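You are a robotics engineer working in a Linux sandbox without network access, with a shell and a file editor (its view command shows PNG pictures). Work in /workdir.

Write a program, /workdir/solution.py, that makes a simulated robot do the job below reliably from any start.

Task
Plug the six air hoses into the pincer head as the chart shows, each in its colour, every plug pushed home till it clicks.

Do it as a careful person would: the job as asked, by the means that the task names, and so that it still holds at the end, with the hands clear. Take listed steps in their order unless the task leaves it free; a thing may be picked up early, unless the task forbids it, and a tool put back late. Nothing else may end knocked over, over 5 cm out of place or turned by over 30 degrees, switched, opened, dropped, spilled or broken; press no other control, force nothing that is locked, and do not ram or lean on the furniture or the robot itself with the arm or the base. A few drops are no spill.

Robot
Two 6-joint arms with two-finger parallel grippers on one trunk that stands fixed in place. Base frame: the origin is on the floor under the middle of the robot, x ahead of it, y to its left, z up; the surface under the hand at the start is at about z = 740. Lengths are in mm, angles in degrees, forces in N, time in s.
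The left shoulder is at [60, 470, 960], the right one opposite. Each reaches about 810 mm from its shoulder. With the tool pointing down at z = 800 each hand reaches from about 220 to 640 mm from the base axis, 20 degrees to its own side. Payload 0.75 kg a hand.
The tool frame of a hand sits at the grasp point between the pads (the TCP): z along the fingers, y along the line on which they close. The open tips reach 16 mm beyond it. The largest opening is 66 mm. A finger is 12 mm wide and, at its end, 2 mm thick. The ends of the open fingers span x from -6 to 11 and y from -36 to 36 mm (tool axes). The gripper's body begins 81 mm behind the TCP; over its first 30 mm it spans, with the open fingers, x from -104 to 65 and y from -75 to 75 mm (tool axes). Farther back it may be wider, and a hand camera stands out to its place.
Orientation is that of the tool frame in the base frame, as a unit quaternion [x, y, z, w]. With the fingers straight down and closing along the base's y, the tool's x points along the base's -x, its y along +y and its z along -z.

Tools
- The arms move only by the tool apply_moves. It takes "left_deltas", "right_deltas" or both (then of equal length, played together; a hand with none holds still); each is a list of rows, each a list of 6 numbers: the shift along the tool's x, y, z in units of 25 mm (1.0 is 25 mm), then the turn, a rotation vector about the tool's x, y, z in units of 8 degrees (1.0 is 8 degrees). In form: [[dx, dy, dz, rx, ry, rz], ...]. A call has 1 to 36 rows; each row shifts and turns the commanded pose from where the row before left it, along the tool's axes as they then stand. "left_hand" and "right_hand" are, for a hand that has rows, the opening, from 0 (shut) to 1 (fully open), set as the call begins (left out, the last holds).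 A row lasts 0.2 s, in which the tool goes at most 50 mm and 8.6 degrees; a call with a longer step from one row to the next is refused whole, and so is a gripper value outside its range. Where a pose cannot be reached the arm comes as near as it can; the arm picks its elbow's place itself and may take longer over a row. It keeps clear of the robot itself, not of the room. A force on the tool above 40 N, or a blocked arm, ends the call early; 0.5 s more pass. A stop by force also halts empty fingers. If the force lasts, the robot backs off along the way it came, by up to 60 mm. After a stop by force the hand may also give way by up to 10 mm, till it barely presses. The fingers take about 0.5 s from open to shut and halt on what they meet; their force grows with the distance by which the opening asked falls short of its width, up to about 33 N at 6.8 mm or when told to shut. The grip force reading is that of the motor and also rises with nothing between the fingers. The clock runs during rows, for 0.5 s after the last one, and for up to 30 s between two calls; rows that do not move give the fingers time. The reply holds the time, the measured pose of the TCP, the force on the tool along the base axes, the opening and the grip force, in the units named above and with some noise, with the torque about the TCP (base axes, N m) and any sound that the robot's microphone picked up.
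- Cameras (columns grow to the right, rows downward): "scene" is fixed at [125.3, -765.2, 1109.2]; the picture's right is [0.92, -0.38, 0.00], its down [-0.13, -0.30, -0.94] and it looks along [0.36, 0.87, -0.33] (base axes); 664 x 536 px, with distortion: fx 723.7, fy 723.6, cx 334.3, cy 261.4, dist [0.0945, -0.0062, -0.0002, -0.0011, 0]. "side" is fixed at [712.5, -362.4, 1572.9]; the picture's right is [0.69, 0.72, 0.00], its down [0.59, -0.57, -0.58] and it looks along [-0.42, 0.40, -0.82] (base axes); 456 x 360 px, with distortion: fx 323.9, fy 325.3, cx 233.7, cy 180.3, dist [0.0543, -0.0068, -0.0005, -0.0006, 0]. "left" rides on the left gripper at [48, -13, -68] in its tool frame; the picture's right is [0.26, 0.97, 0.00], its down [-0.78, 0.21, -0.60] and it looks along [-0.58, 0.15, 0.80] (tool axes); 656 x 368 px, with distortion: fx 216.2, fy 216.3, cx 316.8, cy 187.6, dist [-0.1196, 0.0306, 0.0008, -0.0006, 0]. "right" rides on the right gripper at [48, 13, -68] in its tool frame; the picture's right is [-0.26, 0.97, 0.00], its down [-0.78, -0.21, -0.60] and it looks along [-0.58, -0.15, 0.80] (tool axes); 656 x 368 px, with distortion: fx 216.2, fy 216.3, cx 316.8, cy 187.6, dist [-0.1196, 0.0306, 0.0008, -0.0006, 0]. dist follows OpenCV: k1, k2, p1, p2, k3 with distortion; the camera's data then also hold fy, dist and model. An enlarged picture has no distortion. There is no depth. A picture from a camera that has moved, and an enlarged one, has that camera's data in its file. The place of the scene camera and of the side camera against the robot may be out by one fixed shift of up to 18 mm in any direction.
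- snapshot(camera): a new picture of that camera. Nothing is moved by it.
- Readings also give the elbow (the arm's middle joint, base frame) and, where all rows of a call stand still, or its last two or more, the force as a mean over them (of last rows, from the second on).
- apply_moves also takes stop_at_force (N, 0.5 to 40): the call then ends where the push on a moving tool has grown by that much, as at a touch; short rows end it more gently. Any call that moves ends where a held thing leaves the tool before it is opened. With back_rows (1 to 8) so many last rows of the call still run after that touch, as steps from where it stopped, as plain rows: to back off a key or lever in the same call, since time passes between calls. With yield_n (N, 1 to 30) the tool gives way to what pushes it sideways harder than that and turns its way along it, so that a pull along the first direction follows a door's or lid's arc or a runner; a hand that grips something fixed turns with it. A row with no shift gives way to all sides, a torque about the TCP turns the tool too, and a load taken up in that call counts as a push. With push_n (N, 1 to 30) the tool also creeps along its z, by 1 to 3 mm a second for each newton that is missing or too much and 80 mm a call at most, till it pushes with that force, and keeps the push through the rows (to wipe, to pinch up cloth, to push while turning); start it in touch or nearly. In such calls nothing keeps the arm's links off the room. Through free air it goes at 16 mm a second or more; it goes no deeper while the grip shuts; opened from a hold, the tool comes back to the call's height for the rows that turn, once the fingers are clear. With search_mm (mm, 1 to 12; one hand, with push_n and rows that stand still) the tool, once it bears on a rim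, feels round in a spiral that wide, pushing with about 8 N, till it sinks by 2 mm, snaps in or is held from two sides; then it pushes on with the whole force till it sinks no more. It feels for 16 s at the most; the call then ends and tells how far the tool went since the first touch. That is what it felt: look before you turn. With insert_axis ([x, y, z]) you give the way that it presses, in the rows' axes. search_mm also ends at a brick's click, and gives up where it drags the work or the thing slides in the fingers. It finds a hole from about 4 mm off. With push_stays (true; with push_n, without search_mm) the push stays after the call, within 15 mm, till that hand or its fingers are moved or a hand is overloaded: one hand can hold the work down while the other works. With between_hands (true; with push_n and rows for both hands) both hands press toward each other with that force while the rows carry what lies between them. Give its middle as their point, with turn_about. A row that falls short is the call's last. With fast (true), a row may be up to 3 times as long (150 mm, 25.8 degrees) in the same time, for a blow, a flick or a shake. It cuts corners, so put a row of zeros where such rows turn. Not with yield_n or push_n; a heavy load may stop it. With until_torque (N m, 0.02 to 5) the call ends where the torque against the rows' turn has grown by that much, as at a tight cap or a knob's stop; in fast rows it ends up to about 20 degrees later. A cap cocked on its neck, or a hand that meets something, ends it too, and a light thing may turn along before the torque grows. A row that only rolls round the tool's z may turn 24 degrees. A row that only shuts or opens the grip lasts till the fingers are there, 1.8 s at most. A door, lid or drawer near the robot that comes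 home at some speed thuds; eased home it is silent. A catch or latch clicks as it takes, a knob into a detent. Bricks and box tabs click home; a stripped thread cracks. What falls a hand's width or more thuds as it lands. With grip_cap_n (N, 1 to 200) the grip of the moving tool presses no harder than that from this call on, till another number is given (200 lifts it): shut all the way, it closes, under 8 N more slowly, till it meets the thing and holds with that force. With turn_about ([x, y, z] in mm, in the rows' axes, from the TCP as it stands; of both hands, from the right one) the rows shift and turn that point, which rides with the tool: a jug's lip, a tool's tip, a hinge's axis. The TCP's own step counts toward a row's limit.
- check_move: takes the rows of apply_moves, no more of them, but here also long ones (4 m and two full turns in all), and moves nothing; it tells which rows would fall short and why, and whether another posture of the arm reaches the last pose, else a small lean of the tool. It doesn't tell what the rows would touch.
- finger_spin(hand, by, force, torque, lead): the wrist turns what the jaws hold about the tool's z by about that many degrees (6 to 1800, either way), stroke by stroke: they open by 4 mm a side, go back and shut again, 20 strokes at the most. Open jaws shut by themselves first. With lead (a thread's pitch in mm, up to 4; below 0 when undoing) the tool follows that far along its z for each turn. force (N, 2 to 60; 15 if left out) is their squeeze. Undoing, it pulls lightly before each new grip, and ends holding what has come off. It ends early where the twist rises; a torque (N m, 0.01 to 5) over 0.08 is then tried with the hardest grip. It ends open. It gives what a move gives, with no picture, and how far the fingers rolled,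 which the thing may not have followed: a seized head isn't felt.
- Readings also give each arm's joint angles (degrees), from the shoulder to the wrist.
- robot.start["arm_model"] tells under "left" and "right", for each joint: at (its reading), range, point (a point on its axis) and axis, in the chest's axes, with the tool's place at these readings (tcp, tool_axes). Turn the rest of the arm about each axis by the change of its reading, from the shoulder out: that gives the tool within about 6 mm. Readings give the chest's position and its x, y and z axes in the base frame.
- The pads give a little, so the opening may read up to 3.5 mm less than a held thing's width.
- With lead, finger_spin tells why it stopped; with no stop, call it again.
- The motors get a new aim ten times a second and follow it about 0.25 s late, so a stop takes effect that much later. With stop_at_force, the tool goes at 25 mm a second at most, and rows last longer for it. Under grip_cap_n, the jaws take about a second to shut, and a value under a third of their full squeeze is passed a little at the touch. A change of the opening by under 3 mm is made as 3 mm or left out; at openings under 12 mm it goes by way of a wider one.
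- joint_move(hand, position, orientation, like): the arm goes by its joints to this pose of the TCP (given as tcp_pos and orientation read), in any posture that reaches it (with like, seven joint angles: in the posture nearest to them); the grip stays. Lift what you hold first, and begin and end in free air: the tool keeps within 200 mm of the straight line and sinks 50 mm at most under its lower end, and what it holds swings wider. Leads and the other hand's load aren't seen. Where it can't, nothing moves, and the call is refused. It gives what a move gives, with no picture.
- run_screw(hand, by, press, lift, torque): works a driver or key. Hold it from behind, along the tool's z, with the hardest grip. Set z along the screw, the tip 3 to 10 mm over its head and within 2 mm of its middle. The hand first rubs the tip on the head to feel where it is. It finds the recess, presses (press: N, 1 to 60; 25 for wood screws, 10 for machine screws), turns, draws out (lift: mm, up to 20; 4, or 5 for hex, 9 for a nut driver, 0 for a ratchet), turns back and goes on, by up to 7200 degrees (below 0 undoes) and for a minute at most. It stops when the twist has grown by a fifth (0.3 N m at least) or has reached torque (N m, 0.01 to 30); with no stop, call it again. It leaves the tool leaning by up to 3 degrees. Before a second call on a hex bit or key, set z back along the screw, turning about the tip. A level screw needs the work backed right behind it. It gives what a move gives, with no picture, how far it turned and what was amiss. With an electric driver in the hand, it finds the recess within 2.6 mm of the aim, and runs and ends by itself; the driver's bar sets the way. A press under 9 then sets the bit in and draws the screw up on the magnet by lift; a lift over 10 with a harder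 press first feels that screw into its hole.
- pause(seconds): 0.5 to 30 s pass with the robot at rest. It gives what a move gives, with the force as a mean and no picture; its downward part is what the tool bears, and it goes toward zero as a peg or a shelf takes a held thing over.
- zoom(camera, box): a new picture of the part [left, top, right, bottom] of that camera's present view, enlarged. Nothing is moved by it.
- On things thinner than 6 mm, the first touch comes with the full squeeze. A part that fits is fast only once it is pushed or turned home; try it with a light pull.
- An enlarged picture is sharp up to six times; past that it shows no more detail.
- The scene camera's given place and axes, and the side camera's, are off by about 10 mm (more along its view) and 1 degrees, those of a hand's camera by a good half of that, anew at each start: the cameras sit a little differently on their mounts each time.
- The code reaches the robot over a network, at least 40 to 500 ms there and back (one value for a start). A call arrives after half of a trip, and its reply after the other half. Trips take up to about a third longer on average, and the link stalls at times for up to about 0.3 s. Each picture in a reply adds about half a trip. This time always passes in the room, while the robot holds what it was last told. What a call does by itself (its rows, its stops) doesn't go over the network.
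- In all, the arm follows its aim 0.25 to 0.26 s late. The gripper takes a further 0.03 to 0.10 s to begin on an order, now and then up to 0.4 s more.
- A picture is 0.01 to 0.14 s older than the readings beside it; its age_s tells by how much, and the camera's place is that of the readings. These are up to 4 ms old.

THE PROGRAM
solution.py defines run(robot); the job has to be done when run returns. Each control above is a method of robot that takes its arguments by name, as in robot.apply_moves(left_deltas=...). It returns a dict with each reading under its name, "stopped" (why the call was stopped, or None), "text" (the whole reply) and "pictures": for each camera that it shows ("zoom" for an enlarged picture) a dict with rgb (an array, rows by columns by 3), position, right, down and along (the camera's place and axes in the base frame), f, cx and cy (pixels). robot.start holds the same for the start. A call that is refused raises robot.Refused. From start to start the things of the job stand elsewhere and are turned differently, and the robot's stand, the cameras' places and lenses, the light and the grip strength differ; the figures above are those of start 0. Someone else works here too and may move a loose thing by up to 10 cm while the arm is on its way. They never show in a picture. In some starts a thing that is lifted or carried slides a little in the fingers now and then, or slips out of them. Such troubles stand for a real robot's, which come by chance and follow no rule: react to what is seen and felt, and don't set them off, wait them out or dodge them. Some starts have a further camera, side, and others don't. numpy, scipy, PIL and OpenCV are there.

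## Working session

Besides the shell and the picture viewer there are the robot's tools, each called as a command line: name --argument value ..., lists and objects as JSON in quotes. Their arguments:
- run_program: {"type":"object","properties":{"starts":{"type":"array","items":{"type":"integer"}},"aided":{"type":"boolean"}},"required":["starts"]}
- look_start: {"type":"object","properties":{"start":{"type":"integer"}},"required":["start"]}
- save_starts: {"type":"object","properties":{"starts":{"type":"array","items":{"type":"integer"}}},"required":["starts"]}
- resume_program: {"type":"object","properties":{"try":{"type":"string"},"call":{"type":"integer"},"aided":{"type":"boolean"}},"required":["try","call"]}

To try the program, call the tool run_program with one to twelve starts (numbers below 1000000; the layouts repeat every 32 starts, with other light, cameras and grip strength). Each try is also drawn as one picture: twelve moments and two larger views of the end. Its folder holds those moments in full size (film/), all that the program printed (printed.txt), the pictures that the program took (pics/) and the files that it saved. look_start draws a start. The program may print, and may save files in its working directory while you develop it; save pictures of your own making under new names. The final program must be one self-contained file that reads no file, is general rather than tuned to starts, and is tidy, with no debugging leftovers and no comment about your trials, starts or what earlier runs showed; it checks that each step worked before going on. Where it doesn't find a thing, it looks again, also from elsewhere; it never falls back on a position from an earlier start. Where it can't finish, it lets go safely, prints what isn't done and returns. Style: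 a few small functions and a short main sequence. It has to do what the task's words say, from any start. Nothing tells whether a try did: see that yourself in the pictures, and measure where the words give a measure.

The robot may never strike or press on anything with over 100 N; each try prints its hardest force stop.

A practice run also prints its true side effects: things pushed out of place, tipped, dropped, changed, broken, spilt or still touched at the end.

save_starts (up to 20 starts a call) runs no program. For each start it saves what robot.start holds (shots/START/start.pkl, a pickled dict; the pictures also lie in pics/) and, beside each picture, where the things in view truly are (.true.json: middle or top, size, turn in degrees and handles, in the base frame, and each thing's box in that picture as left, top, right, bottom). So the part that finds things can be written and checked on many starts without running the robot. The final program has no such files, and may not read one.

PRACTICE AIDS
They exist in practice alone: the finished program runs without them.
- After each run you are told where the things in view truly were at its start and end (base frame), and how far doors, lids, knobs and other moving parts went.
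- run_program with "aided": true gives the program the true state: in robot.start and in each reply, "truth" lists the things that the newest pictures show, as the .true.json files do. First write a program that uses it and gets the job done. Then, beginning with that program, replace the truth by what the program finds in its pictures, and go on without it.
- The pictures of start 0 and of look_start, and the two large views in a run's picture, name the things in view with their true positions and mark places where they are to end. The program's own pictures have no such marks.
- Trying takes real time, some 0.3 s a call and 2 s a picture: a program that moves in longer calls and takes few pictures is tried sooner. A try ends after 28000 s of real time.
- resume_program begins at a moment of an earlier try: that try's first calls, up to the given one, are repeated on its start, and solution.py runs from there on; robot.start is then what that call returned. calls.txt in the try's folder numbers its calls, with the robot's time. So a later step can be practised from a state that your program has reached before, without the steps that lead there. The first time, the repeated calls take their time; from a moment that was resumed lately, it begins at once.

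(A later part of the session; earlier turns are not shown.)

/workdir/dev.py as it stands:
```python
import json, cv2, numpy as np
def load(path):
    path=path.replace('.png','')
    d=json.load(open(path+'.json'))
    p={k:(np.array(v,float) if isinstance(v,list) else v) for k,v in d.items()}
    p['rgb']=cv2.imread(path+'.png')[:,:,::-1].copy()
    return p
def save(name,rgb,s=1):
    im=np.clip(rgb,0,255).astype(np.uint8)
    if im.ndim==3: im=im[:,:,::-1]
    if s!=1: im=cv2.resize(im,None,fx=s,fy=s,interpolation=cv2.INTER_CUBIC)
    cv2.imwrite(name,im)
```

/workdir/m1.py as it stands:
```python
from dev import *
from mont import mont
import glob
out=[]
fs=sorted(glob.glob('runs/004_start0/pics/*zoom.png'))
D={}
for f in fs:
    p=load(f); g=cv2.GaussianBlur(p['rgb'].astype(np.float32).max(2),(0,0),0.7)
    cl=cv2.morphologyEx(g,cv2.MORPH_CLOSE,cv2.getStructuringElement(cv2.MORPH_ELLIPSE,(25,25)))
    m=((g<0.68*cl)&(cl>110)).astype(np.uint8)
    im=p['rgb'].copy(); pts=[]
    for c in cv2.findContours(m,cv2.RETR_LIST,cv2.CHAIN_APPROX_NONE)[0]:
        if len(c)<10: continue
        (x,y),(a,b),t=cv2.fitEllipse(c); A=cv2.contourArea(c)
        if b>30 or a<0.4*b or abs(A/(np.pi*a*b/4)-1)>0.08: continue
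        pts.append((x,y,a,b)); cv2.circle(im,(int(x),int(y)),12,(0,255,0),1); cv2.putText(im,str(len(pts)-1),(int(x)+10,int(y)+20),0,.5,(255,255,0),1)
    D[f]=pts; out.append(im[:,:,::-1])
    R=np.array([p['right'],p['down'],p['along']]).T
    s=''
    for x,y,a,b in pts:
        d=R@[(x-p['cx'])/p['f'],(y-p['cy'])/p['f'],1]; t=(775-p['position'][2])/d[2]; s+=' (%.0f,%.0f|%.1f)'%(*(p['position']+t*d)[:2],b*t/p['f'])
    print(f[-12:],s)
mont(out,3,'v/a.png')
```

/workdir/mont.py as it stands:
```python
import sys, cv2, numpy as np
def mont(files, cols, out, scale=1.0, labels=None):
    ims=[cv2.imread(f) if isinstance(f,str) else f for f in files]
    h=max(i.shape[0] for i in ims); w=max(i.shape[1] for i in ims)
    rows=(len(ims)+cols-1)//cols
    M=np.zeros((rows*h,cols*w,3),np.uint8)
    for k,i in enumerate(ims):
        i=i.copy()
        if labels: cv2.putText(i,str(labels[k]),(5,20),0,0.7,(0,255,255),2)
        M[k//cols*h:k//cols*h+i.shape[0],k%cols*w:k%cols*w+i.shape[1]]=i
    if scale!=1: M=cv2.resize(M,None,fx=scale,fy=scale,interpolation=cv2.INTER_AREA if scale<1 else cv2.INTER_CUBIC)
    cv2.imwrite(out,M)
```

View /workdir/v/a.png

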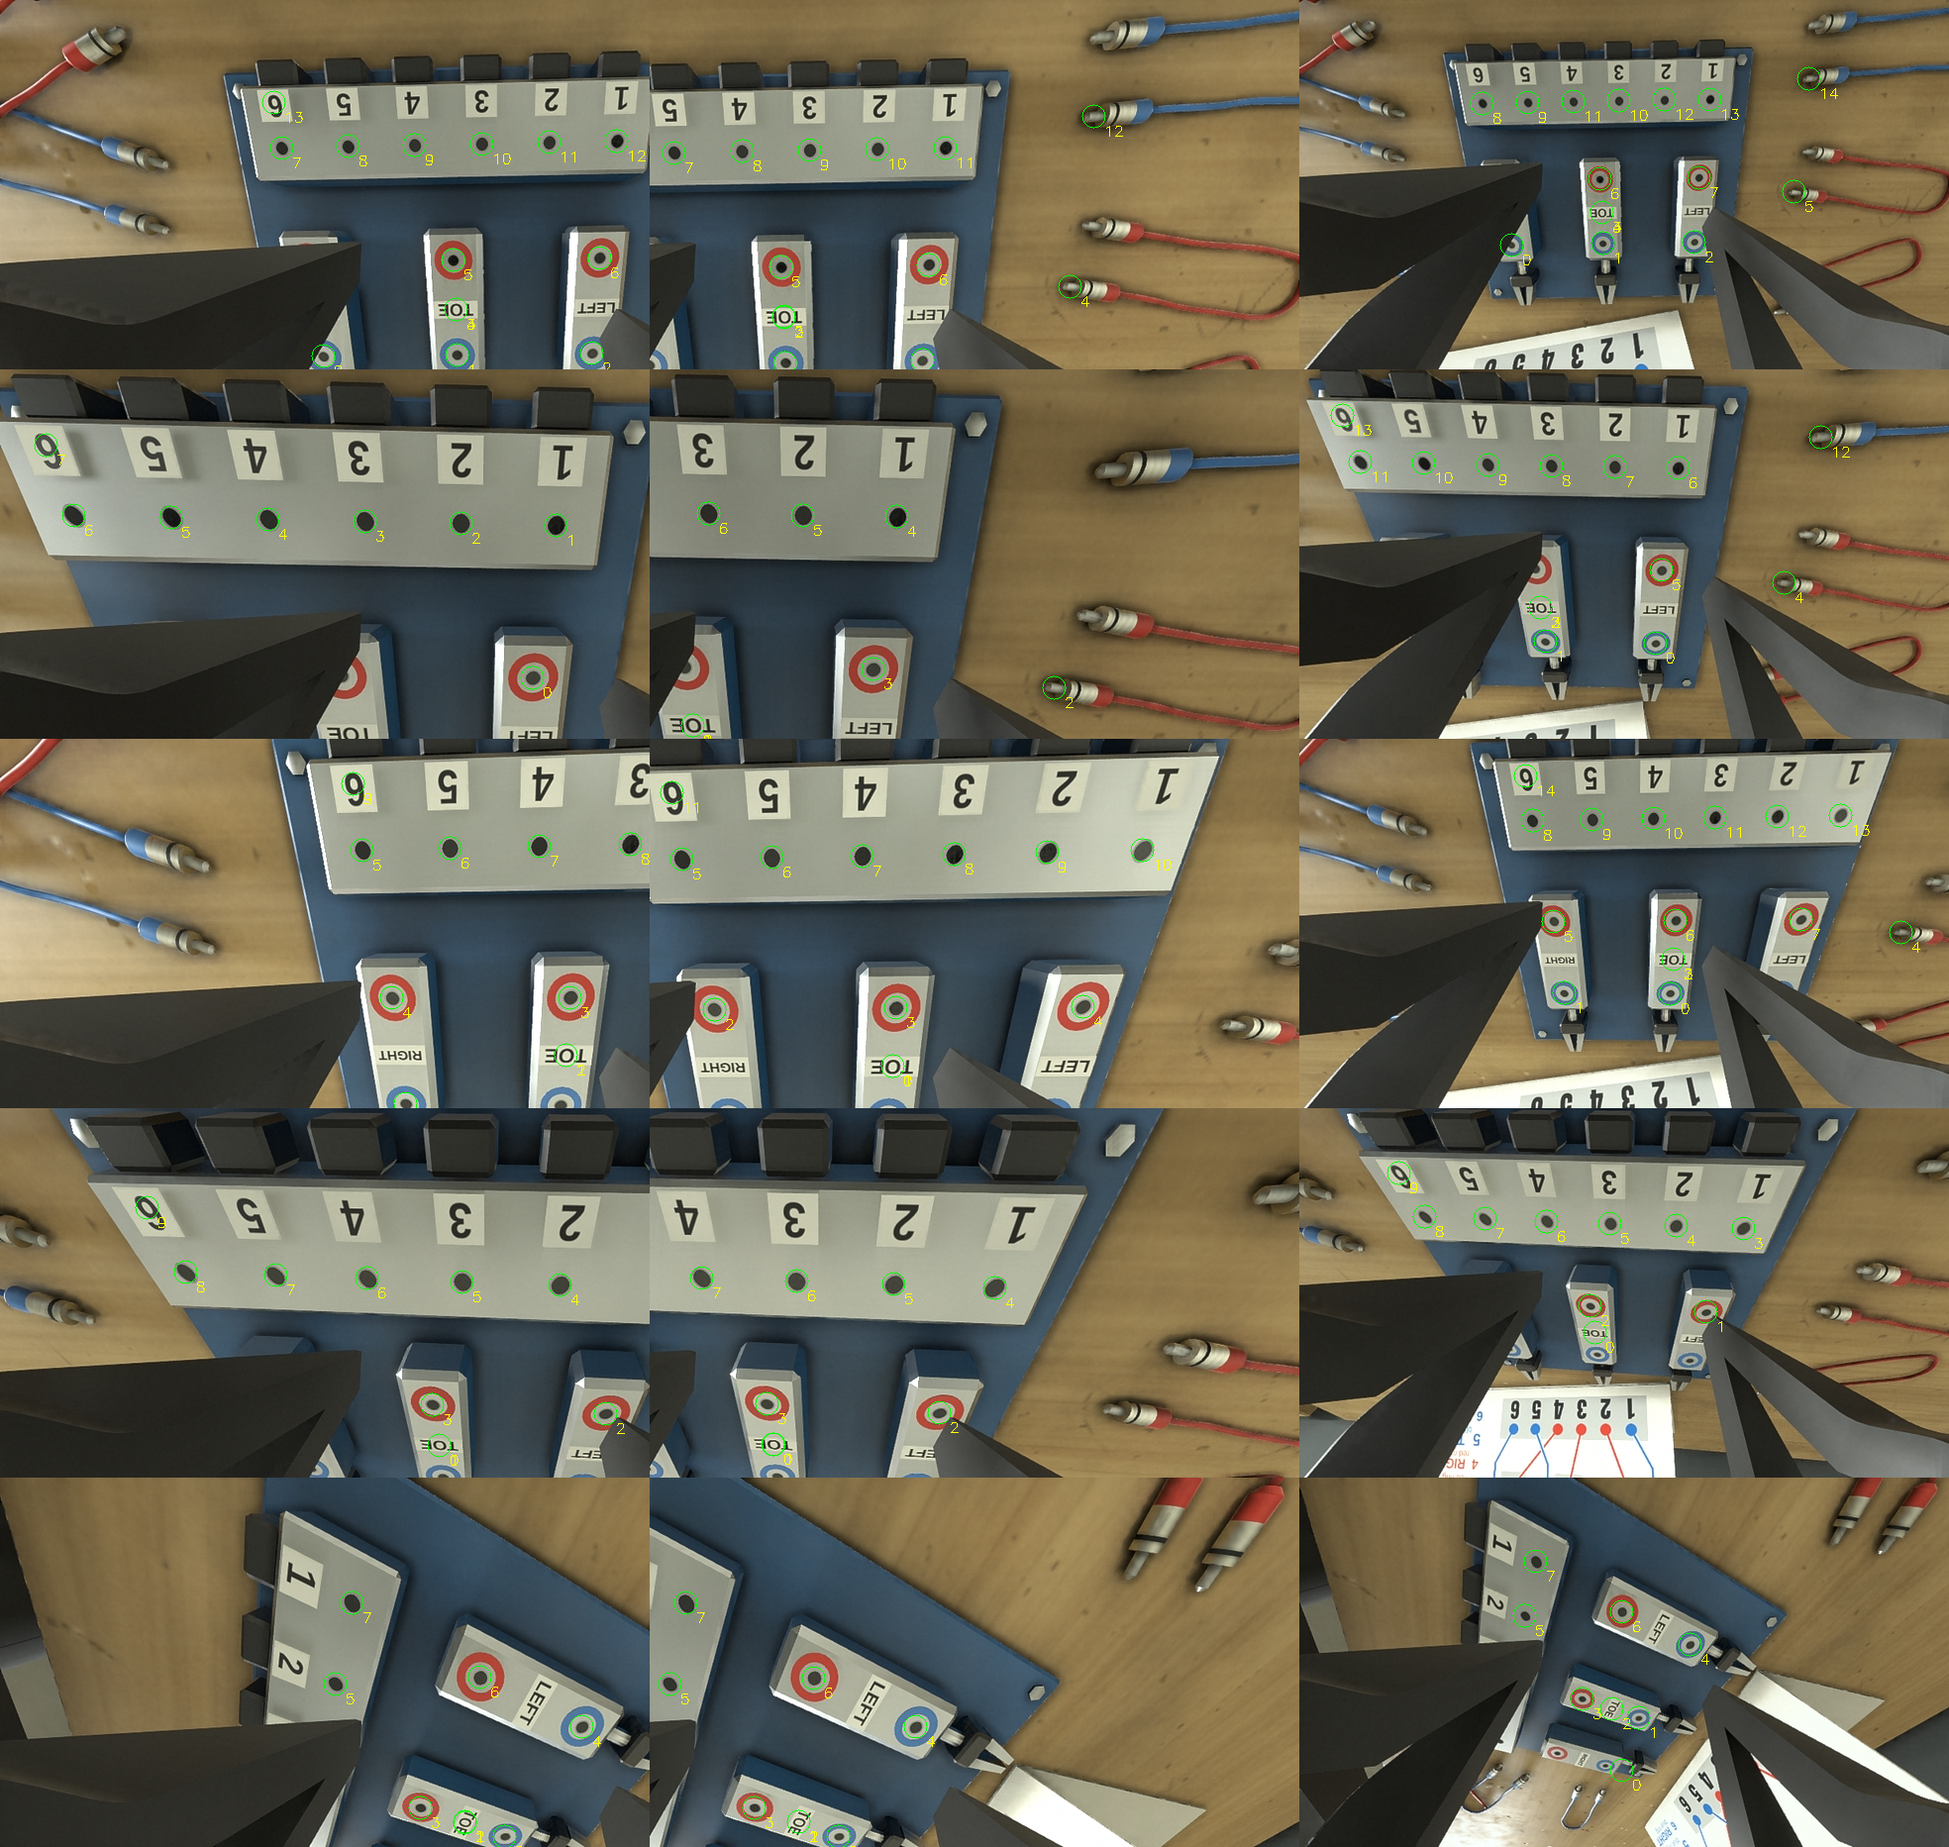

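```bash
cd /workdir; cat runs/004_start0/pics/02[5789]*.json; echo; cat >> m1.py <<'E'
from scipy.optimize import least_squares
from scipy.spatial.transform import Rotation as Rot
# rough model: x forward, y left
M=np.array([[0,90-36*i,0] for i in range(6)]+[[60,85,0],[60,0,0],[60,-85,0],[120,85,0],[120,0,0],[120,-85,0]],float)
rough=np.array([[340,168],[341,125],[343,84],[345,44],[345,5],[347,-31],[411,168],[412,68],[412,-25],[480,168],[478,70],[478,-22]])
obs=[];cams=[];K=[]
for f in fs:
    p=load(f);R=np.array([p['right'],p['down'],p['along']]).T
    U,_,V=np.linalg.svd(R);R=U@V
    o=[]
    for x,y,a,b in D[f]:
        d=R@[(x-p['cx'])/p['f'],(y-p['cy'])/p['f'],1]; t=(775-p['position'][2])/d[2]; w=(p['position']+t*d)[:2]
        k=np.linalg.norm(rough-w,axis=1).argmin()
        if np.linalg.norm(rough[k]-w)<16: o.append((len(cams),k,x,y))
    if len(o)>=5: obs+=o; cams.append(np.r_[Rot.from_matrix(R).as_rotvec(),p['position']-[345,63,790]]);K.append((p['f'],p['cx'],p['cy'])); 
obs=np.array(obs);cams=np.array(cams);K=np.array(K);ci=obs[:,0].astype(int);ki=obs[:,1].astype(int)
def res(x):
    P=x[:36].reshape(12,3);C=x[36:].reshape(-1,6)
    q=Rot.from_rotvec(C[ci,:3]).inv().apply(P[ki]-C[ci,3:])
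    uv=q[:,:2]/q[:,2:]*K[ci,:1]+K[ci,1:]
    return np.r_[(uv-obs[:,2:]).ravel(),10*(P[0]-M[0]),10*(P[5]-M[5]),10*(P[7,2]-P[10,2])]
s=least_squares(res,np.r_[M.ravel(),cams.ravel()],loss='soft_l1',f_scale=.3)
np.set_printoptions(suppress=True,precision=2)
print(s.x[:36].reshape(12,3),np.median(abs(s.fun)),abs(s.fun).max())
C=s.x[36:].reshape(-1,6)
for c,c0 in zip(C,cams): print(c[3:]-c0[3:],(Rot.from_rotvec(c[:3])*Rot.from_rotvec(c0[:3]).inv()).as_rotvec(degrees=True),c[3:])
E
python3 m1.py | tail -30
```

```text
{"position": [390.7, 73.8, 1014.0], "right": [-0.0273, 0.995, 0.0969], "down": [0.9547, -0.0027, 0.2975], "along": [0.2963, 0.1006, -0.9498], "f": 216.2, "cx": 316.8, "cy": 187.6, "fy": 216.3, "dist": [-0.1196, 0.0306, 0.0008, -0.0006, 0], "model": "radial", "age_s": 0.046}{"position": [390.8, 73.6, 1015.8], "right": [-0.0277, 0.9954, 0.0912], "down": [0.9532, -0.0012, 0.3025], "along": [0.3012, 0.0953, -0.9488], "f": 356.6, "cx": 490.2, "cy": 351.0, "age_s": 0.041}{"position": [390.6, 73.9, 1014.5], "right": [-0.0273, 0.995, 0.0959], "down": [0.9545, -0.0025, 0.2981], "along": [0.2969, 0.0996, -0.9497], "f": 355.7, "cx": 171.5, "cy": 351.0, "age_s": 0.025}{"position": [390.5, 73.9, 1014.4], "right": [-0.0273, 0.995, 0.0963], "down": [0.9547, -0.0027, 0.2976], "along": [0.2964, 0.1, -0.9498], "f": 238.6, "cx": 329.5, "cy": 235.4, "age_s": 0.043}
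045_zoom.png  (453,65|8.2) (419,165|7.9) (418,63|7.1) (346,167|9.0) (346,124|7.8) (347,82|7.4) (347,41|8.2) (348,1|8.7) (348,-37|9.5) (324,-37|6.3)
049_zoom.png  (479,67|6.7) (446,67|6.5) (446,67|8.2) (413,65|7.0) (479,162|7.5) (343,122|7.9) (411,160|7.3) (341,163|8.7)
050_zoom.png  (479,67|6.7) (446,67|6.5) (446,67|8.2) (413,65|7.1) (479,162|7.6) (343,122|8.1) (411,160|7.2) (341,163|8.6)
051_zoom.png  (504,-22|12.1) (479,67|6.0) (446,67|6.4) (413,65|7.3) (479,162|7.2) (343,123|7.8) (411,160|7.3) (341,163|8.5)
[[  0.    90.    -0.  ]
 [ -0.02  53.95   0.01]
 [ -0.02  17.96   0.04]
 [ -0.02 -18.06   0.02]
 [ -0.   -54.02   0.02]
 [  0.   -90.    -0.  ]
 [ 60.3   85.44   0.03]
 [ 60.24  -0.1    0.11]
 [ 60.17 -85.46   0.33]
 [118.87  85.51  -0.01]
 [118.79  -0.17   0.11]
 [118.84 -85.66  -0.37]] 0.034341037463164525 0.36343335362246876
[  2.5   10.55 -12.9 ] [-5.76  0.42 -2.52] [ 48.3   21.15 212.9 ]
[  1.6   10.87 -15.46] [-5.32  0.83 -2.48] [ 47.2   21.77 209.04]
[  1.48  10.7  -15.39] [-5.26  0.76 -2.51] [ 46.98  21.6  209.01]
[  3.12   6.69 -10.72] [-4.65  1.03 -1.57] [ 13.32  62.49 151.58]
[ 3.84  5.94 -9.94] [-4.76  0.73 -1.59] [ 14.94  60.64 154.46]
[ 5.42 14.32 -5.31] [-5.6   0.43 -2.69] [ 23.42 -32.88 170.39]
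[ 4.55 15.55 -9.27] [-4.86  1.2  -2.69] [ 22.45 -31.35 165.03]
[  4.56  15.89 -11.42] [-4.49  1.58 -2.62] [ 22.46 -31.11 164.68]
[11.03  7.19 -5.95] [-3.3   1.29 -1.97] [-55.37  37.49 134.25]
[10.96  7.18 -5.88] [-3.26  1.3  -1.99] [-55.14  37.48 134.42]
[11.16  7.09 -5.57] [-3.2   1.38 -1.96] [-54.84  37.19 134.73]
[  2.4   -6.36 -13.76] [-3.35  0.56 -1.92] [ 32.8  136.14 170.54]
[  2.51  -6.13 -13.93] [-3.44  0.6  -1.94] [ 33.01 136.37 170.37]
[  2.76  -7.06 -13.52] [-3.14  0.65 -1.95] [ 33.26 135.44 170.88]
```

```bash
cd /workdir; cat > kin.py <<'E'
import numpy as np, cv2, pickle, time
from scipy.spatial.transform import Rotation as Rot
from scipy.optimize import least_squares
np.set_printoptions(suppress=True,precision=2,linewidth=160)
def T(R=np.eye(3),p=(0,0,0)):
    M=np.eye(4); M[:3,:3]=R; M[:3,3]=p; return M
def inv(M): return T(M[:3,:3].T,-M[:3,:3].T@M[:3,3])
def rot(axis,deg):
    return cv2.Rodrigues(np.radians(deg)*np.asarray(axis,float))[0]
X,Y,Z=np.eye(3)
DOWN=np.diag([-1.,1,-1])
def tool(yaw,tilt,roll=0):
    "fingers lean toward yaw by tilt; roll 0: camera on the underside"
    return rot(Z,yaw)@rot(Y,-tilt)@DOWN@rot(Z,roll)
def vec(M): return np.r_[M[:3,3],np.degrees(cv2.Rodrigues(M[:3,:3])[0].ravel())]
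def mat(v): return T(cv2.Rodrigues(np.radians(np.asarray(v[3:],float)))[0],v[:3])
def app(M,P): return np.asarray(P)@M[:3,:3].T+M[:3,3]
def pose(r,h): return T(Rot.from_quat(r[h+'_orientation']).as_matrix(),r[h+'_tcp_pos'])
def joints(r,h): return np.delete(np.array(r[h+'_joint angles'],float),2)
UP,FORE,HAND=np.hypot(300,60),300.,199.7
LO=np.array([-175,-104,2,-175,-105,-175.]);HI=np.array([175,70,178,175,126,175.])
SG={'left':-1,'right':1}
def frames(h,q):
    s=SG[h]
    A=T(rot(Z,s*q[0]),[60,-s*470,960]); B=A@T(rot(Y,q[1])); C=B@T(rot(Y,q[2]),[60,0,300])
    D=C@T(rot(Z,s*q[3]),[0,0,FORE]); E=D@T(rot(Y,q[4])); F=E@T(rot(Z,s*q[5]),[0,0,HAND])
    return A,B,C,D,E,F
def fk(h,q): return frames(h,q)[-1]
def ik(h,M,near):
    s=SG[h]; w=M[:3,3]-HAND*M[:3,2]-[60,-s*470,960]
    d=np.linalg.norm(w)
    if d>UP+FORE-1: return None
    a=np.degrees(np.arctan2(w[1],w[0]))
    el=np.degrees(np.arctan2(np.hypot(w[0],w[1]),w[2]))
    up=el-np.degrees(np.arccos((UP**2+d*d-FORE**2)/(2*UP*d))); fo=el+np.degrees(np.arccos((FORE**2+d*d-UP**2)/(2*FORE*d)))
    q2=up-np.degrees(np.arctan2(60,300))
    R=(rot(Z,a)@rot(Y,fo)).T@M[:3,:3]
    b=np.degrees(np.arccos(np.clip(R[2,2],-1,1))); a4=np.degrees(np.arctan2(R[1,2],R[0,2])); a6=np.degrees(np.arctan2(R[2,1],-R[2,0]))
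    c=[]
    for w3 in (np.array([s*a4,b,s*a6]),np.array([s*a4+180,-b,s*a6+180])):
        c.append(np.r_[s*a,q2,fo-q2,near[3:]+(w3-near[3:]+180)%360-180])
    return min(c,key=lambda q:abs(q-near)[3:].sum())
def margin(q): return -99 if q is None else min((q-LO).min(),(HI-q).min())
def rows_through(poses):
    out=[]
    for a,b in zip(poses,poses[1:]): out.append([float(x) for x in vec(inv(a)@b)/[25,25,25,8,8,8]])
    return out
def line(A,B,step=30,turn=7):
    rv=vec(inv(A)@B); n=int(max(1,np.ceil(np.linalg.norm(rv[:3])/step),np.ceil(np.linalg.norm(rv[3:])/turn)))
    return [A@mat(rv*k/n) for k in range(n+1)]
def jpath(h,q0,q1,step=30,turn=7):
    for n in range(1,200):
        if abs(q1-q0).max()/n>12: continue
        P=[fk(h,q0+(q1-q0)*k/n) for k in range(n+1)]
        r=np.array(rows_through(P))
        if np.linalg.norm(r[:,:3],axis=1).max()*25<=step and np.linalg.norm(r[:,3:],axis=1).max()*8<=turn: return P
class Arm:
    def __init__(s,robot,h):
        s.robot=robot; s.h=h; s.read(robot.start); s.cmd=s.M.copy()
    def read(s,r): s.r=r; s.M=pose(r,s.h); s.q=joints(r,s.h); s.F=np.array(r[s.h+'_contact_force']); s.w=r[s.h+'_gripper_width']
    def play(s,P,grip=None,still=0,**kw):
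        rows=rows_through([s.cmd]+P)+[[0]*6]*still
        for i in range(0,len(rows),36):
            a={s.h+'_deltas':rows[i:i+36]}
            if grip is not None: a[s.h+'_hand']=grip
            r=s.robot.apply_moves(**a,**kw); s.read(r)
        if P: s.cmd=P[-1]
        odd=[l for l in r['text'].split('\n') if not l.startswith(('time_s','left_','right_','chest','left joints','right joints'))]
        print(s.h,'t',r['time_s'],'p',s.M[:3,3],'err',s.M[:3,3]-s.cmd[:3,3],np.round(vec(s.M@inv(s.cmd))[3:],1),'F',s.F,'q',s.q,'w',s.w,r[s.h+'_gripper_force'],r['stopped'] or '',*odd)
        return r
    def go(s,M,step=30,turn=7,**kw): return s.play(line(s.cmd,M,step,turn)[1:],**kw)
    def jgo(s,M,near=None,**kw):
        q0=ik(s.h,s.cmd,s.q); q1=ik(s.h,M,q0 if near is None else np.array(near,float))
        assert margin(q1)>0,q1
        return s.play(jpath(s.h,q0,q1)[1:],**kw)
    def zoom(s,box): return s.robot.zoom(camera=s.h,box=[int(b) for b in box])['pictures']['zoom']
    def snap(s): return s.robot.snapshot(camera=s.h)['pictures'][s.h]
def campose(p):
    R=np.array([p['right'],p['down'],p['along']]).T
    U,_,V=np.linalg.svd(R); return T(U@V,p['position'])
E
cat > t.py <<'E'
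from kin import *
for i in range(4):
    s=pickle.load(open(f'shots/{i}/start.pkl','rb'))
    for h in SG:
        q=np.delete(s['arm_model'][h]['at'],2)
        print(vec(inv(pose(s,h))@fk(h,q)), ik(h,pose(s,h),q)-q, vec(inv(fk(h,q))@campose(s['pictures'][h])))
E
python3 t.py
```

```text
[-0.32 -0.2   0.09 -0.01  0.04  0.05] [ 0.02 -0.1   0.1  -0.02 -0.04  0.07] [ 47.02 -11.08 -67.69 -31.28 -23.98  72.42]
[ 0.09  0.22  0.16  0.12 -0.   -0.08] [-0.05 -0.12  0.17  0.07 -0.15  0.03] [ 47.76  11.78 -67.25 -25.78 -33.38 100.87]
[-0.24 -0.2  -0.    0.03  0.08  0.01] [ 0.04 -0.09  0.09 -0.07 -0.05  0.04] [ 48.76 -11.31 -67.89 -31.08 -23.96  72.38]
[-0.14  0.42  0.22  0.    0.08 -0.05] [ 0.01 -0.15  0.2  -0.06 -0.1   0.05] [ 47.35  12.09 -67.12 -25.59 -33.41 100.8 ]
[-0.17 -0.38 -0.15 -0.02  0.12  0.04] [ 0.04 -0.16  0.27 -0.09 -0.18  0.07] [ 48.83 -11.9  -67.8  -31.13 -23.95  72.32]
[-0.4   0.07  0.06  0.   -0.04 -0.01] [-0.   -0.05  0.07  0.01  0.02  0.01] [ 47.36  12.28 -67.46 -25.66 -33.4  100.77]
[-0.4  -0.18  0.2   0.04  0.06  0.02] [ 0.05 -0.09  0.1  -0.07 -0.01  0.07] [ 47.03 -13.57 -68.03 -31.12 -24.06  72.46]
[-0.17  0.28  0.    0.03  0.05  0.03] [ 0.   -0.11  0.14 -0.02 -0.09 -0.03] [ 48.31  12.59 -67.18 -25.63 -33.49 100.87]
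```

```bash
cd /workdir; cat > vis0.py <<'E'
PORTS=np.array([[0,100-40*i,0] for i in range(6)]+[[67,95,0],[67,0,0],[67,-95,0],[132,95,0],[132,0,0],[132,-95,0]],float)
def proj(p,C,P):
    q=app(inv(C),P); return q[...,:2]/q[...,2:]*p['f']+[p['cx'],p['cy']]
def rays(p,C,uv):
    uv=np.asarray(uv,float); d=np.concatenate([(uv-[p['cx'],p['cy']])/p['f'],np.ones(uv.shape[:-1]+(1,))],-1)
    return d@C[:3,:3].T
def onplane(p,C,uv,z):
    d=rays(p,C,uv); return C[:3,3]+d*((z-C[2,3])/d[...,2:])
def blobs(p,size=25):
    g=cv2.GaussianBlur(p['rgb'].astype(np.float32).max(2),(0,0),0.7)
    cl=cv2.morphologyEx(g,cv2.MORPH_CLOSE,cv2.getStructuringElement(cv2.MORPH_ELLIPSE,(size,size)))
    m=((g<0.68*cl)&(cl>60)).astype(np.uint8); out=[]
    for c in cv2.findContours(m,cv2.RETR_LIST,cv2.CHAIN_APPROX_NONE)[0]:
        if len(c)<8: continue
        (x,y),(a,b),t=cv2.fitEllipse(c); A=cv2.contourArea(c)
        if b>size or a<0.3*b or abs(A/(np.pi*a*b/4+1e-9)-1)>0.1: continue
        out.append((x,y))
    return np.array(out).reshape(-1,2)
def pnp(p,C,P,uv):
    f=lambda v:(proj(p,C@mat(v),P)-uv).ravel()
    s=least_squares(f,np.zeros(6),loss='soft_l1',f_scale=.4); return C@mat(s.x),np.linalg.norm(s.fun.reshape(-1,2),axis=1)
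def find_head(p,C,H0):
    "camera pose in the head frame; H0 rough head pose"
    uv=blobs(p); C0=inv(H0)@C
    if len(uv)<5: return None
    w=onplane(p,C0,uv,0); w=w[:,0]+1j*w[:,1]; m=PORTS[:,0]+1j*PORTS[:,1]; cand=[]
    for i in range(len(w)):
      for j in range(len(w)):
        if i==j: continue
        for a in range(12):
          for b in range(a+1,12):
            k=(w[j]-w[i])/(m[b]-m[a])
            if not .8<abs(k)<1.25 or abs(np.angle(k))>.5: continue
            d=abs((w[i]+k*(m-m[a]))[:,None]-w[None]); cand.append((np.clip(1-d.min(1)/8,0,1).sum(),tuple(np.where(d.min(1)<8,d.argmin(1),-1))))
    best=None
    for sc,idx in sorted(set(cand),reverse=True)[:6]:
        idx=np.array(idx); ok=idx>=0
        if ok.sum()<5: continue
        C1,e=pnp(p,C0,PORTS[ok],uv[idx[ok]])
        d=np.linalg.norm(proj(p,C1,PORTS)[:,None]-uv[None],axis=2); ok=d.min(1)<2
        if ok.sum()<6 or ok[6:].sum()<2: continue
        C1,e=pnp(p,C1,PORTS[ok],uv[d.argmin(1)[ok]])
        if best is None or ok.sum()>best[1]: best=(C1,ok.sum(),e.mean())
    return best
E
cat kin.py vis0.py > solution.py; cat >> solution.py <<'E'
def run(robot):
    rng=np.random.default_rng(1)
    A={h:Arm(robot,h) for h in SG}
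    park={h:T(tool(SG[h]*20,0),[330,-SG[h]*400,1000]) for h in SG}
    for h in SG: A[h].jgo(park[h])
    H=None; data=[]
    for h,a in A.items():
        s=SG[h]
        G=inv(pose(robot.start,h))@campose(robot.start['pictures'][h])
        if H is None:
            a.jgo(T(tool(s*20,-5),[400,-s*60,930]),still=3)
            p=a.zoom([100,0,540,250]); H0=T(np.eye(3),[400,0,782])
            C,n,e=find_head(p,campose(p),H0); H=campose(p)@inv(C); print(H,n,e)
            H=T(rot(Z,np.degrees(np.arctan2(H[1,0],H[0,0]))),[H[0,3],H[1,3],782])
        ctr=app(H,[50,0,0]); k=0
        while k<26:
            roll=0 if rng.random()<.6 else 180
            R=tool(s*rng.uniform(-25,110),rng.uniform(-35,45),roll+rng.uniform(-25,25))
            Cr=R@G[:3,:3]; d=Cr@[0,-.35,1]; d/=np.linalg.norm(d)
            if d[2]>-.6: continue
            M=T(R,ctr-d*rng.uniform(150,230)-R@G[:3,3])
            q=ik(h,M,np.array([40,10,80,0,60,40.]))
            if margin(q)<8 or M[2,3]<850 or abs(q[4])<12: continue
            P=jpath(h,ik(h,a.cmd,a.q),q)
            body=np.array([[x,y,z] for x,z in[(-130,-130),(65,-81),(0,16)] for y in(-75,75)])
            B=np.concatenate([app(inv(H)@m,body) for m in P])
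            if B[:,2].min()<35 or (B[:,0]-.4*B[:,2]).max()>170: continue
            a.play(P[1:],still=3); k+=1
            p=a.zoom([110,0,530,236]); r=robot.pause(seconds=.5)
            f=find_head(p,campose(p),H)
            if f: print('   ',f[1:],vec(campose(p)@inv(f[0]))); data.append(dict(h=h,q=joints(r,h),M=pose(r,h),cam=campose(p),C=f[0],n=f[1],e=f[2],F=a.F,cmd=a.cmd))
        a.go(T(a.cmd[:3,:3],a.cmd[:3,3]+[-20,-s*40,20])); a.jgo(park[h],near=[20,10,80,0,60,20])
    pickle.dump(data,open('cal.pkl','wb'))
E
```

```text
(no output)
```

run_program --starts '[0,3,9]' --aided true

```text
start 0: the program ran to its end; ended at 356 s after 169 calls; force stops 0; side effects: none; picture: runs/006_start0/film.png
truly, at the start (base frame, mm): blue air hose middle [282.0, 370.0, 743.0]; blue hose plug middle [268.0, 269.0, 747.0], turned 5.0 degrees; blue hose plug middle [312.0, 273.0, 747.0], turned 6.0 degrees; red air hose middle [422.0, 379.0, 743.0]; red hose plug middle [384.0, 285.0, 747.0], turned -9.0 degrees; red hose plug middle [427.0, 278.0, 747.0], turned 170.0 degrees; red air hose middle [524.0, 373.0, 743.0]; red hose plug middle [534.0, 273.0, 747.0], turned 19.0 degrees; red hose plug middle [576.0, 287.0, 747.0], turned -162.0 degrees; red air hose middle [289.0, -278.0, 744.0]; red hose plug middle [231.0, -197.0, 747.0], turned 24.0 degrees; red hose plug middle [269.0, -177.0, 747.0], turned -123.0 degrees; blue air hose middle [322.0, -270.0, 744.0]; blue hose plug middle [333.0, -170.0, 747.0], turned -19.0 degrees; blue hose plug middle [376.0, -183.0, 747.0], turned -20.0 degrees; blue air hose middle [503.0, -278.0, 743.0]
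truly, at the end (base frame, mm): blue air hose middle [282.0, 370.0, 743.0]; blue hose plug middle [268.0, 269.0, 747.0], turned 5.0 degrees; blue hose plug middle [312.0, 273.0, 747.0], turned 6.0 degrees; red air hose middle [422.0, 379.0, 743.0]; red hose plug middle [384.0, 285.0, 747.0], turned -9.0 degrees; red hose plug middle [427.0, 278.0, 747.0], turned 170.0 degrees; red air hose middle [524.0, 373.0, 743.0]; red hose plug middle [534.0, 273.0, 747.0], turned 19.0 degrees; red hose plug middle [576.0, 287.0, 747.0], turned -162.0 degrees; red air hose middle [289.0, -278.0, 744.0]; red hose plug middle [231.0, -197.0, 747.0], turned 24.0 degrees; red hose plug middle [269.0, -177.0, 747.0], turned -123.0 degrees; blue air hose middle [322.0, -270.0, 744.0]; blue hose plug middle [333.0, -170.0, 747.0], turned -19.0 degrees; blue hose plug middle [376.0, -183.0, 747.0], turned -20.0 degrees; blue air hose middle [503.0, -278.0, 743.0]
.56  -0.51   1.68]
right t 299.6 p [380.6  22.1 856.5] err [-1.32  1.58 -8.8 ] [-0.8  0.4  0.6] F [ 5.7  7.2 -3.1] q [ 53.3  36.2  81.3  18.9  35.2 165.7] w 66.0 0.0 
    (np.int64(7), np.float64(0.056694590652697316)) [341.68  39.99 790.15  -2.18  -0.78   2.72]
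right t 308.2 p [394.  -25.  888.4] err [-0.94  1.29 -8.02] [-0.5  0.7  0.1] F [ 5.1  6.7 -2. ] q [ 43.8  32.9  81.7  35.7  50.4 -51.8] w 66.0 0.2 
    (np.int64(7), np.float64(0.10468745243448353)) [324.43  29.73 784.    -2.03   0.06   3.54]
right t 312.4 p [379.2  49.2 901.9] err [ 1.12 -0.33  1.72] [ 0.  -0.3  0.4] F [ -7.2 -12.4  -1.6] q [58.6 57.5 26.9 -0.5 88.1 -0.6] w 66.0 0.0 
    (np.int64(9), np.float64(0.11759945542847748)) [332.35  34.99 793.37  -2.63  -0.23   1.45]
right t 319.1 p [347.1  60.1 847. ] err [  2.34  -1.76 -11.71] [-0.7  0.2 -0.6] F [ 4.1 10.9 -2. ] q [ 71.   49.4  59.2 -34.1  61.6 -90.8] w 66.0 0.1 
    (np.int64(6), np.float64(0.04974762766666636)) [342.46  38.92 799.52  -2.68  -1.68   0.78]
right t 325.5 p [358.7  25.  903.9] err [ -1.12   0.92 -11.57] [-1.3  0.2  0.7] F [ 4.2  6.2 -2.1] q [59.3 38.4 63.4 -1.3 63.3 -0.9] w 66.0 0.1 
    (np.int64(9), np.float64(0.12425512014760128)) [330.89  33.66 790.2   -2.7   -0.35   1.94]
right t 330.3 p [318.4  66.3 903.1] err [ 1.51 -1.8   0.8 ] [-0.4 -0.1  0.4] F [-0.3 -3.4  0.4] q [ 72.3  46.   52.5 -25.7  72.1  82.3] w 66.0 0.0 
    (np.int64(11), np.float64(0.08178720296945405)) [332.57  47.58 794.36  -2.09  -0.99   1.04]
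right t 339.1 p [368.   46.3 871.6] err [ -1.86   0.32 -11.14] [-1.1  0.3 -0.2] F [ 3.3  7.3 -2.3] q [  62.    44.    60.3  -10.    58.8 -133.2] w 66.0 0.1 
    (np.int64(8), np.float64(0.0918805577249797)) [347.02  36.91 794.83  -2.82  -1.28   1.52]
right t 343.2 p [345.3  64.6 871.3] err [ 1.4  -1.44  1.05] [-0.1  0.1  0.1] F [-3.9 -8.8  0.6] q [ 71.2  51.2  50.2 -31.3  70.7 -85.4] w 66.0 0.0 
    (np.int64(8), np.float64(0.18279240420353465)) [342.25  36.76 799.93  -2.93  -1.65   0.59]
right t 349.2 p [341.1  -3.9 892.5] err [-1.81  0.68 -6.2 ] [-1.   0.   0.6] F [ 4.   7.  -1.1] q [59.8 25.  92.9 -4.4 32.6 -8.6] w 66.0 0.2 
    (np.int64(8), np.float64(0.06971113487996844)) [328.07  33.   783.81  -2.83  -0.48   2.29]
right t 351.8 p [322.6 -42.5 914.8] err [-0.31  2.08 -3.9 ] [-0.7  0.1  0.1] F [ 3.2  6.5 -1. ] q [ 59.3  15.9 102.8  -4.   31.6  -8.8] w 66.0 0.1 
right t 355.5 p [ 331.8 -398.5  998.3] err [ 1.8  1.5 -1.7] [ 1.  -0.2  0.3] F [5.2 1.6 0.7] q [ 14.1 -13.6 116.6   0.9  76.6  -6.5] w 66.0 0.0

start 3: the program ran to its end; ended at 372 s after 169 calls; force stops 0; side effects: none; picture: runs/006_start3/film.png
truly, at the start (base frame, mm): blue air hose middle [258.0, 281.0, 743.0]; blue hose plug middle [206.0, 194.0, 747.0], turned -17.0 degrees; blue hose plug middle [248.0, 180.0, 747.0], turned -17.0 degrees; red air hose middle [391.0, 291.0, 743.0]; red hose plug middle [328.0, 212.0, 747.0], turned -25.0 degrees; red hose plug middle [368.0, 192.0, 747.0], turned 154.0 degrees; red air hose middle [495.0, 304.0, 743.0]; red hose plug middle [465.0, 207.0, 747.0], turned -4.0 degrees; red hose plug middle [509.0, 204.0, 747.0], turned 175.0 degrees; red air hose middle [235.0, -405.0, 743.0]; red hose plug middle [217.0, -299.0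, 747.0], turned 180.0 degrees; red hose plug middle [265.0, -314.0, 747.0], turned 177.0 degrees; blue air hose middle [333.0, -343.0, 743.0]; blue hose plug middle [321.0, -241.0, 747.0], turned 177.0 degrees; blue hose plug middle [363.0, -250.0, 747.0], turned -7.0 degrees; blue air hose middle [420.0, -408.0, 743.0]
truly, at the end (base frame, mm): blue air hose middle [258.0, 281.0, 743.0]; blue hose plug middle [206.0, 194.0, 747.0], turned -17.0 degrees; blue hose plug middle [248.0, 180.0, 747.0], turned -17.0 degrees; red air hose middle [391.0, 291.0, 743.0]; red hose plug middle [328.0, 212.0, 747.0], turned -25.0 degrees; red hose plug middle [368.0, 192.0, 747.0], turned 154.0 degrees; red air hose middle [495.0, 304.0, 743.0]; red hose plug middle [465.0, 207.0, 747.0], turned -4.0 degrees; red hose plug middle [509.0, 204.0, 747.0], turned 175.0 degrees; red air hose middle [235.0, -405.0, 743.0]; red hose plug middle [217.0, -299.0, 747.0], turned 180.0 degrees; red hose plug middle [265.0, -314.0, 747.0], turned 177.0 degrees; blue air hose middle [333.0, -343.0, 743.0]; blue hose plug middle [321.0, -241.0, 747.0], turned 177.0 degrees; blue hose plug middle [363.0, -250.0, 747.0], turned -7.0 degrees; blue air hose middle [420.0, -408.0, 743.0]
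.5    2.01]
right t 314.2 p [411.9 -56.5 884. ] err [0.61 0.56 0.99] [-0.6 -0.1 -0.2] F [-6.2 -6.8 -0.7] q [  47.1   52.7   40.2    6.8   96.4 -117.5] w 65.9 0.0 
    (np.int64(10), np.float64(0.12340638019144316)) [340.24 -44.09 764.97  -2.4   -3.64  -1.33]
right t 320.7 p [ 357.2 -101.7  911.6] err [ 2.69  0.19 -3.98] [-0.5  0.4  0.2] F [ 5.   5.8 -0.6] q [ 50.4  17.5  96.9   2.2  50.1 -10.8] w 65.9 0.1 
    (np.int64(10), np.float64(0.07471633558369364)) [349.46 -45.13 771.66  -1.53  -3.06   0.11]
right t 328.4 p [392.1 -56.7 891.9] err [ 2.2  -2.57  1.01] [-0.1 -0.1  0.1] F [-5.7 -7.7 -0.5] q [ 51.   39.2  63.    0.5  77.4 141.3] w 65.9 0.0 
    (np.int64(8), np.float64(0.053098694920739466)) [340.85 -52.13 768.24  -1.99  -3.37  -0.57]
right t 334.6 p [315.1 -58.5 898.1] err [ 3.68  0.16 -4.36] [-0.8  0.  -0.8] F [ 2.9  7.2 -1.7] q [ 67.8  22.8  94.2 -29.6  54.6  88.5] w 65.9 0.0 
    (np.int64(12), np.float64(0.09842885959936774)) [347.38 -42.31 780.02   0.08  -3.13   1.05]
right t 341.4 p [385.6 -60.  885.6] err [-2.01  0.3   1.42] [-0.3  0.   0. ] F [-5.6 -6.1 -0.7] q [ 51.7  38.8  64.8  -0.5  77.  -50.9] w 65.9 0.0 
    (np.int64(8), np.float64(0.08493347010209121)) [347.64 -43.7  768.21  -1.83  -3.72  -0.49]
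right t 345.8 p [389.9 -45.7 886.6] err [ 1.89 -1.99  1.34] [-0.1  0.3 -0.1] F [ -6.9 -12.   -1.8] q [ 53.7  50.1  44.4  -4.3  94.2 -16.4] w 65.9 0.0 
    (np.int64(8), np.float64(0.08438711967651767)) [350.43 -46.31 767.79  -1.93  -4.04  -0.9 ]
right t 352.9 p [365.6 -80.3 877.7] err [ 2.38 -0.41 -4.85] [-0.5  0.5 -0.4] F [ 3.8  6.7 -2.5] q [  54.2   22.6   96.9   -8.7   42.2 -138.9] w 65.9 0.0 
    (np.int64(11), np.float64(0.050436597900170986)) [336.47 -40.11 772.22  -0.66  -2.67   0.78]
right t 357.5 p [339.5 -62.3 871. ] err [ 1.87 -2.77  1.01] [-0.2  0.  -0.2] F [-2.2 -6.5  1.3] q [ 66.7  27.1  94.6 -37.4  51.6 -76.2] w 65.9 0.1 
    (np.int64(9), np.float64(0.088422053727942)) [339.69 -33.05 776.62   0.58  -2.95   1.64]
right t 365.7 p [376.9 -55.5 900.9] err [-1.95  1.08  1.55] [-0.4  0.2  0.7] F [-6.1 -8.3 -0.4] q [52.8 37.2 64.8 -0.6 78.2 42.8] w 65.9 0.1 
    (np.int64(10), np.float64(0.10335371751372824)) [350.18 -51.85 769.24  -1.87  -3.65  -0.53]
right t 368.7 p [358.4 -93.2 914.6] err [-0.45  3.38 -4.75] [-0.7  0.3 -0. ] F [ 5.3  7.3 -0.5] q [51.9 28.1 77.9 -0.7 74.4 42.6] w 65.9 0.0 
right t 372.2 p [ 330.8 -397.1  999.7] err [ 0.8  2.9 -0.3] [ 0.5 -0.  -0.4] F [4.9 2.1 1.1] q [ 14.8 -13.6 116.3   0.5  77.1  -5. ] w 65.9 0.1

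start 9: the program ran to its end; ended at 385 s after 167 calls; force stops 0; side effects: none; picture: runs/006_start9/film.png
truly, at the start (base frame, mm): blue air hose middle [350.0, 261.0, 743.0]; blue hose plug middle [364.0, 160.0, 747.0], turned 21.0 degrees; blue hose plug middle [406.0, 176.0, 747.0], turned 22.0 degrees; red air hose middle [468.0, 237.0, 743.0]; red hose plug middle [447.0, 138.0, 747.0], turned 1.0 degrees; red hose plug middle [491.0, 138.0, 747.0], turned -180.0 degrees; red air hose middle [628.0, 237.0, 743.0]; red hose plug middle [551.0, 172.0, 747.0], turned -37.0 degrees; red hose plug middle [585.0, 146.0, 747.0], turned 142.0 degrees; red air hose middle [404.0, -395.0, 743.0]; red hose plug middle [350.0, -310.0, 747.0], turned -159.0 degrees; red hose plug middle [391.0, -294.0, 747.0], turned -169.0 degrees; blue air hose middle [464.0, -343.0, 743.0]; blue hose plug middle [465.0, -242.0, 747.0], turned -11.0 degrees; blue hose plug middle [508.0, -252.0, 747.0], turned -13.0 degrees; blue air hose middle [542.0, -406.0, 743.0]
truly, at the end (base frame, mm): blue air hose middle [350.0, 261.0, 743.0]; blue hose plug middle [364.0, 160.0, 747.0], turned 21.0 degrees; blue hose plug middle [406.0, 176.0, 747.0], turned 22.0 degrees; red air hose middle [468.0, 237.0, 743.0]; red hose plug middle [447.0, 138.0, 747.0], turned 1.0 degrees; red hose plug middle [491.0, 138.0, 747.0], turned -180.0 degrees; red air hose middle [628.0, 237.0, 743.0]; red hose plug middle [551.0, 172.0, 747.0], turned -37.0 degrees; red hose plug middle [585.0, 146.0, 747.0], turned 142.0 degrees; red air hose middle [404.0, -395.0, 743.0]; red hose plug middle [350.0, -310.0, 747.0], turned -159.0 degrees; red hose plug middle [391.0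, -294.0, 747.0], turned -169.0 degrees; blue air hose middle [464.0, -343.0, 743.0]; blue hose plug middle [465.0, -242.0, 747.0], turned -11.0 degrees; blue hose plug middle [508.0, -252.0, 747.0], turned -13.0 degrees; blue air hose middle [542.0, -406.0, 743.0]
8   0.5    0.63]
right t 323.2 p [ 445.5 -114.   873.1] err [-0.44  1.45 -7.35] [-0.7  1.  -0. ] F [ 6.3  3.9 -2. ] q [ 36.7  25.7  96.2  28.2  35.7 -45.2] w 66.0 0.1 
    (np.int64(7), np.float64(0.10131459092250338)) [445.57 -55.59 781.06   0.87  -1.58  -0.52]
right t 331.4 p [ 490.8 -110.7  870.9] err [-2.4   2.78  0.85] [0.  0.1 0.3] F [-7.6 -3.2  1.3] q [27.2 41.8 71.4 43.1 64.5 99.7] w 66.0 0.2 
    (np.int64(9), np.float64(0.08618931466107095)) [434.67 -41.42 789.75   1.23  -0.82  -0.08]
right t 339.5 p [439.7 -75.8 878.9] err [ 1.36 -0.94 -9.61] [-0.8  0.7 -0.8] F [ 5.6  6.1 -1. ] q [48.  32.8 78.7 -6.6 52.5 -1.6] w 66.0 0.1 
    (np.int64(8), np.float64(0.09618421811730063)) [438.78 -54.46 782.33   1.22  -0.68   0.48]
right t 343.9 p [455.6 -68.4 859.1] err [-1.69 -0.46  0.61] [-0.3  0.3  0.4] F [-5.6 -5.7  0.9] q [46.  36.1 77.1 -2.3 48.4 21.1] w 66.0 0.2 
    (np.int64(7), np.float64(0.05613921426055999)) [434.89 -54.76 780.81   0.99  -0.61   0.39]
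right t 348.0 p [ 409.1 -127.1  892.3] err [-1.18  2.25 -4.65] [-0.3  0.9  0.1] F [ 5.   3.8 -1.7] q [ 40.6  15.5 110.4  25.2  22.9 -16.8] w 66.0 0.1 
    (np.int64(9), np.float64(0.130454631202889)) [442.31 -56.61 781.07   0.59  -1.45  -0.53]
right t 353.9 p [476.  -79.2 881.1] err [-2.36  1.56  0.69] [-0.2  0.4 -0.2] F [-7.2 -5.3  0.6] q [ 38.9  44.   57.5  12.9  71.9 -77.3] w 66.0 0.0 
    (np.int64(8), np.float64(0.060347878765684565)) [448.31 -47.57 782.16   2.    -1.13   0.33]
right t 362.5 p [477.8 -55.5 861.8] err [ 2.43 -1.01  0.89] [-0.2  0.4 -0.3] F [-6.6 -6.8  0.1] q [ 44.8  60.4  28.7   0.1  91.4 102.2] w 66.0 0.1 
    (np.int64(7), np.float64(0.08876176167779501)) [426.19 -43.05 782.28   1.46   0.45   0.94]
right t 372.4 p [451.2 -50.1 901.8] err [  2.5   -0.39 -10.93] [-1.   0.8 -0.9] F [ 7.   9.8 -1. ] q [  52.2   45.4   51.2  -15.4   78.4 -107.7] w 66.0 0.0 
    (np.int64(10), np.float64(0.07718181491306168)) [443.88 -38.17 783.87   1.94   0.28   1.23]
right t 376.4 p [469.7 -51.8 873.7] err [0.39 0.78 0.31] [-0.1  0.1 -0.2] F [-3.5 -4.1  0. ] q [  46.4   53.6   39.6   -2.4   84.1 -127.6] w 66.0 0.0 
    (np.int64(7), np.float64(0.06361860622561617)) [444.08 -37.35 782.69   2.31   0.05   0.99]
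right t 379.8 p [450.1 -90.8 883.2] err [  0.79   1.78 -10.19] [-0.7  0.7 -0.1] F [ 7.2  8.6 -1. ] q [  45.    41.7   60.1   -2.3   76.4 -128.7] w 66.0 0.0 
right t 385.2 p [ 331.4 -396.6 1000.6] err [1.4 3.4 0.6] [0.4 0.3 0.5] F [4.9 1.3 2. ] q [ 14.8 -13.3 115.9   0.5  77.6  -5.9] w 66.0 0.1
```

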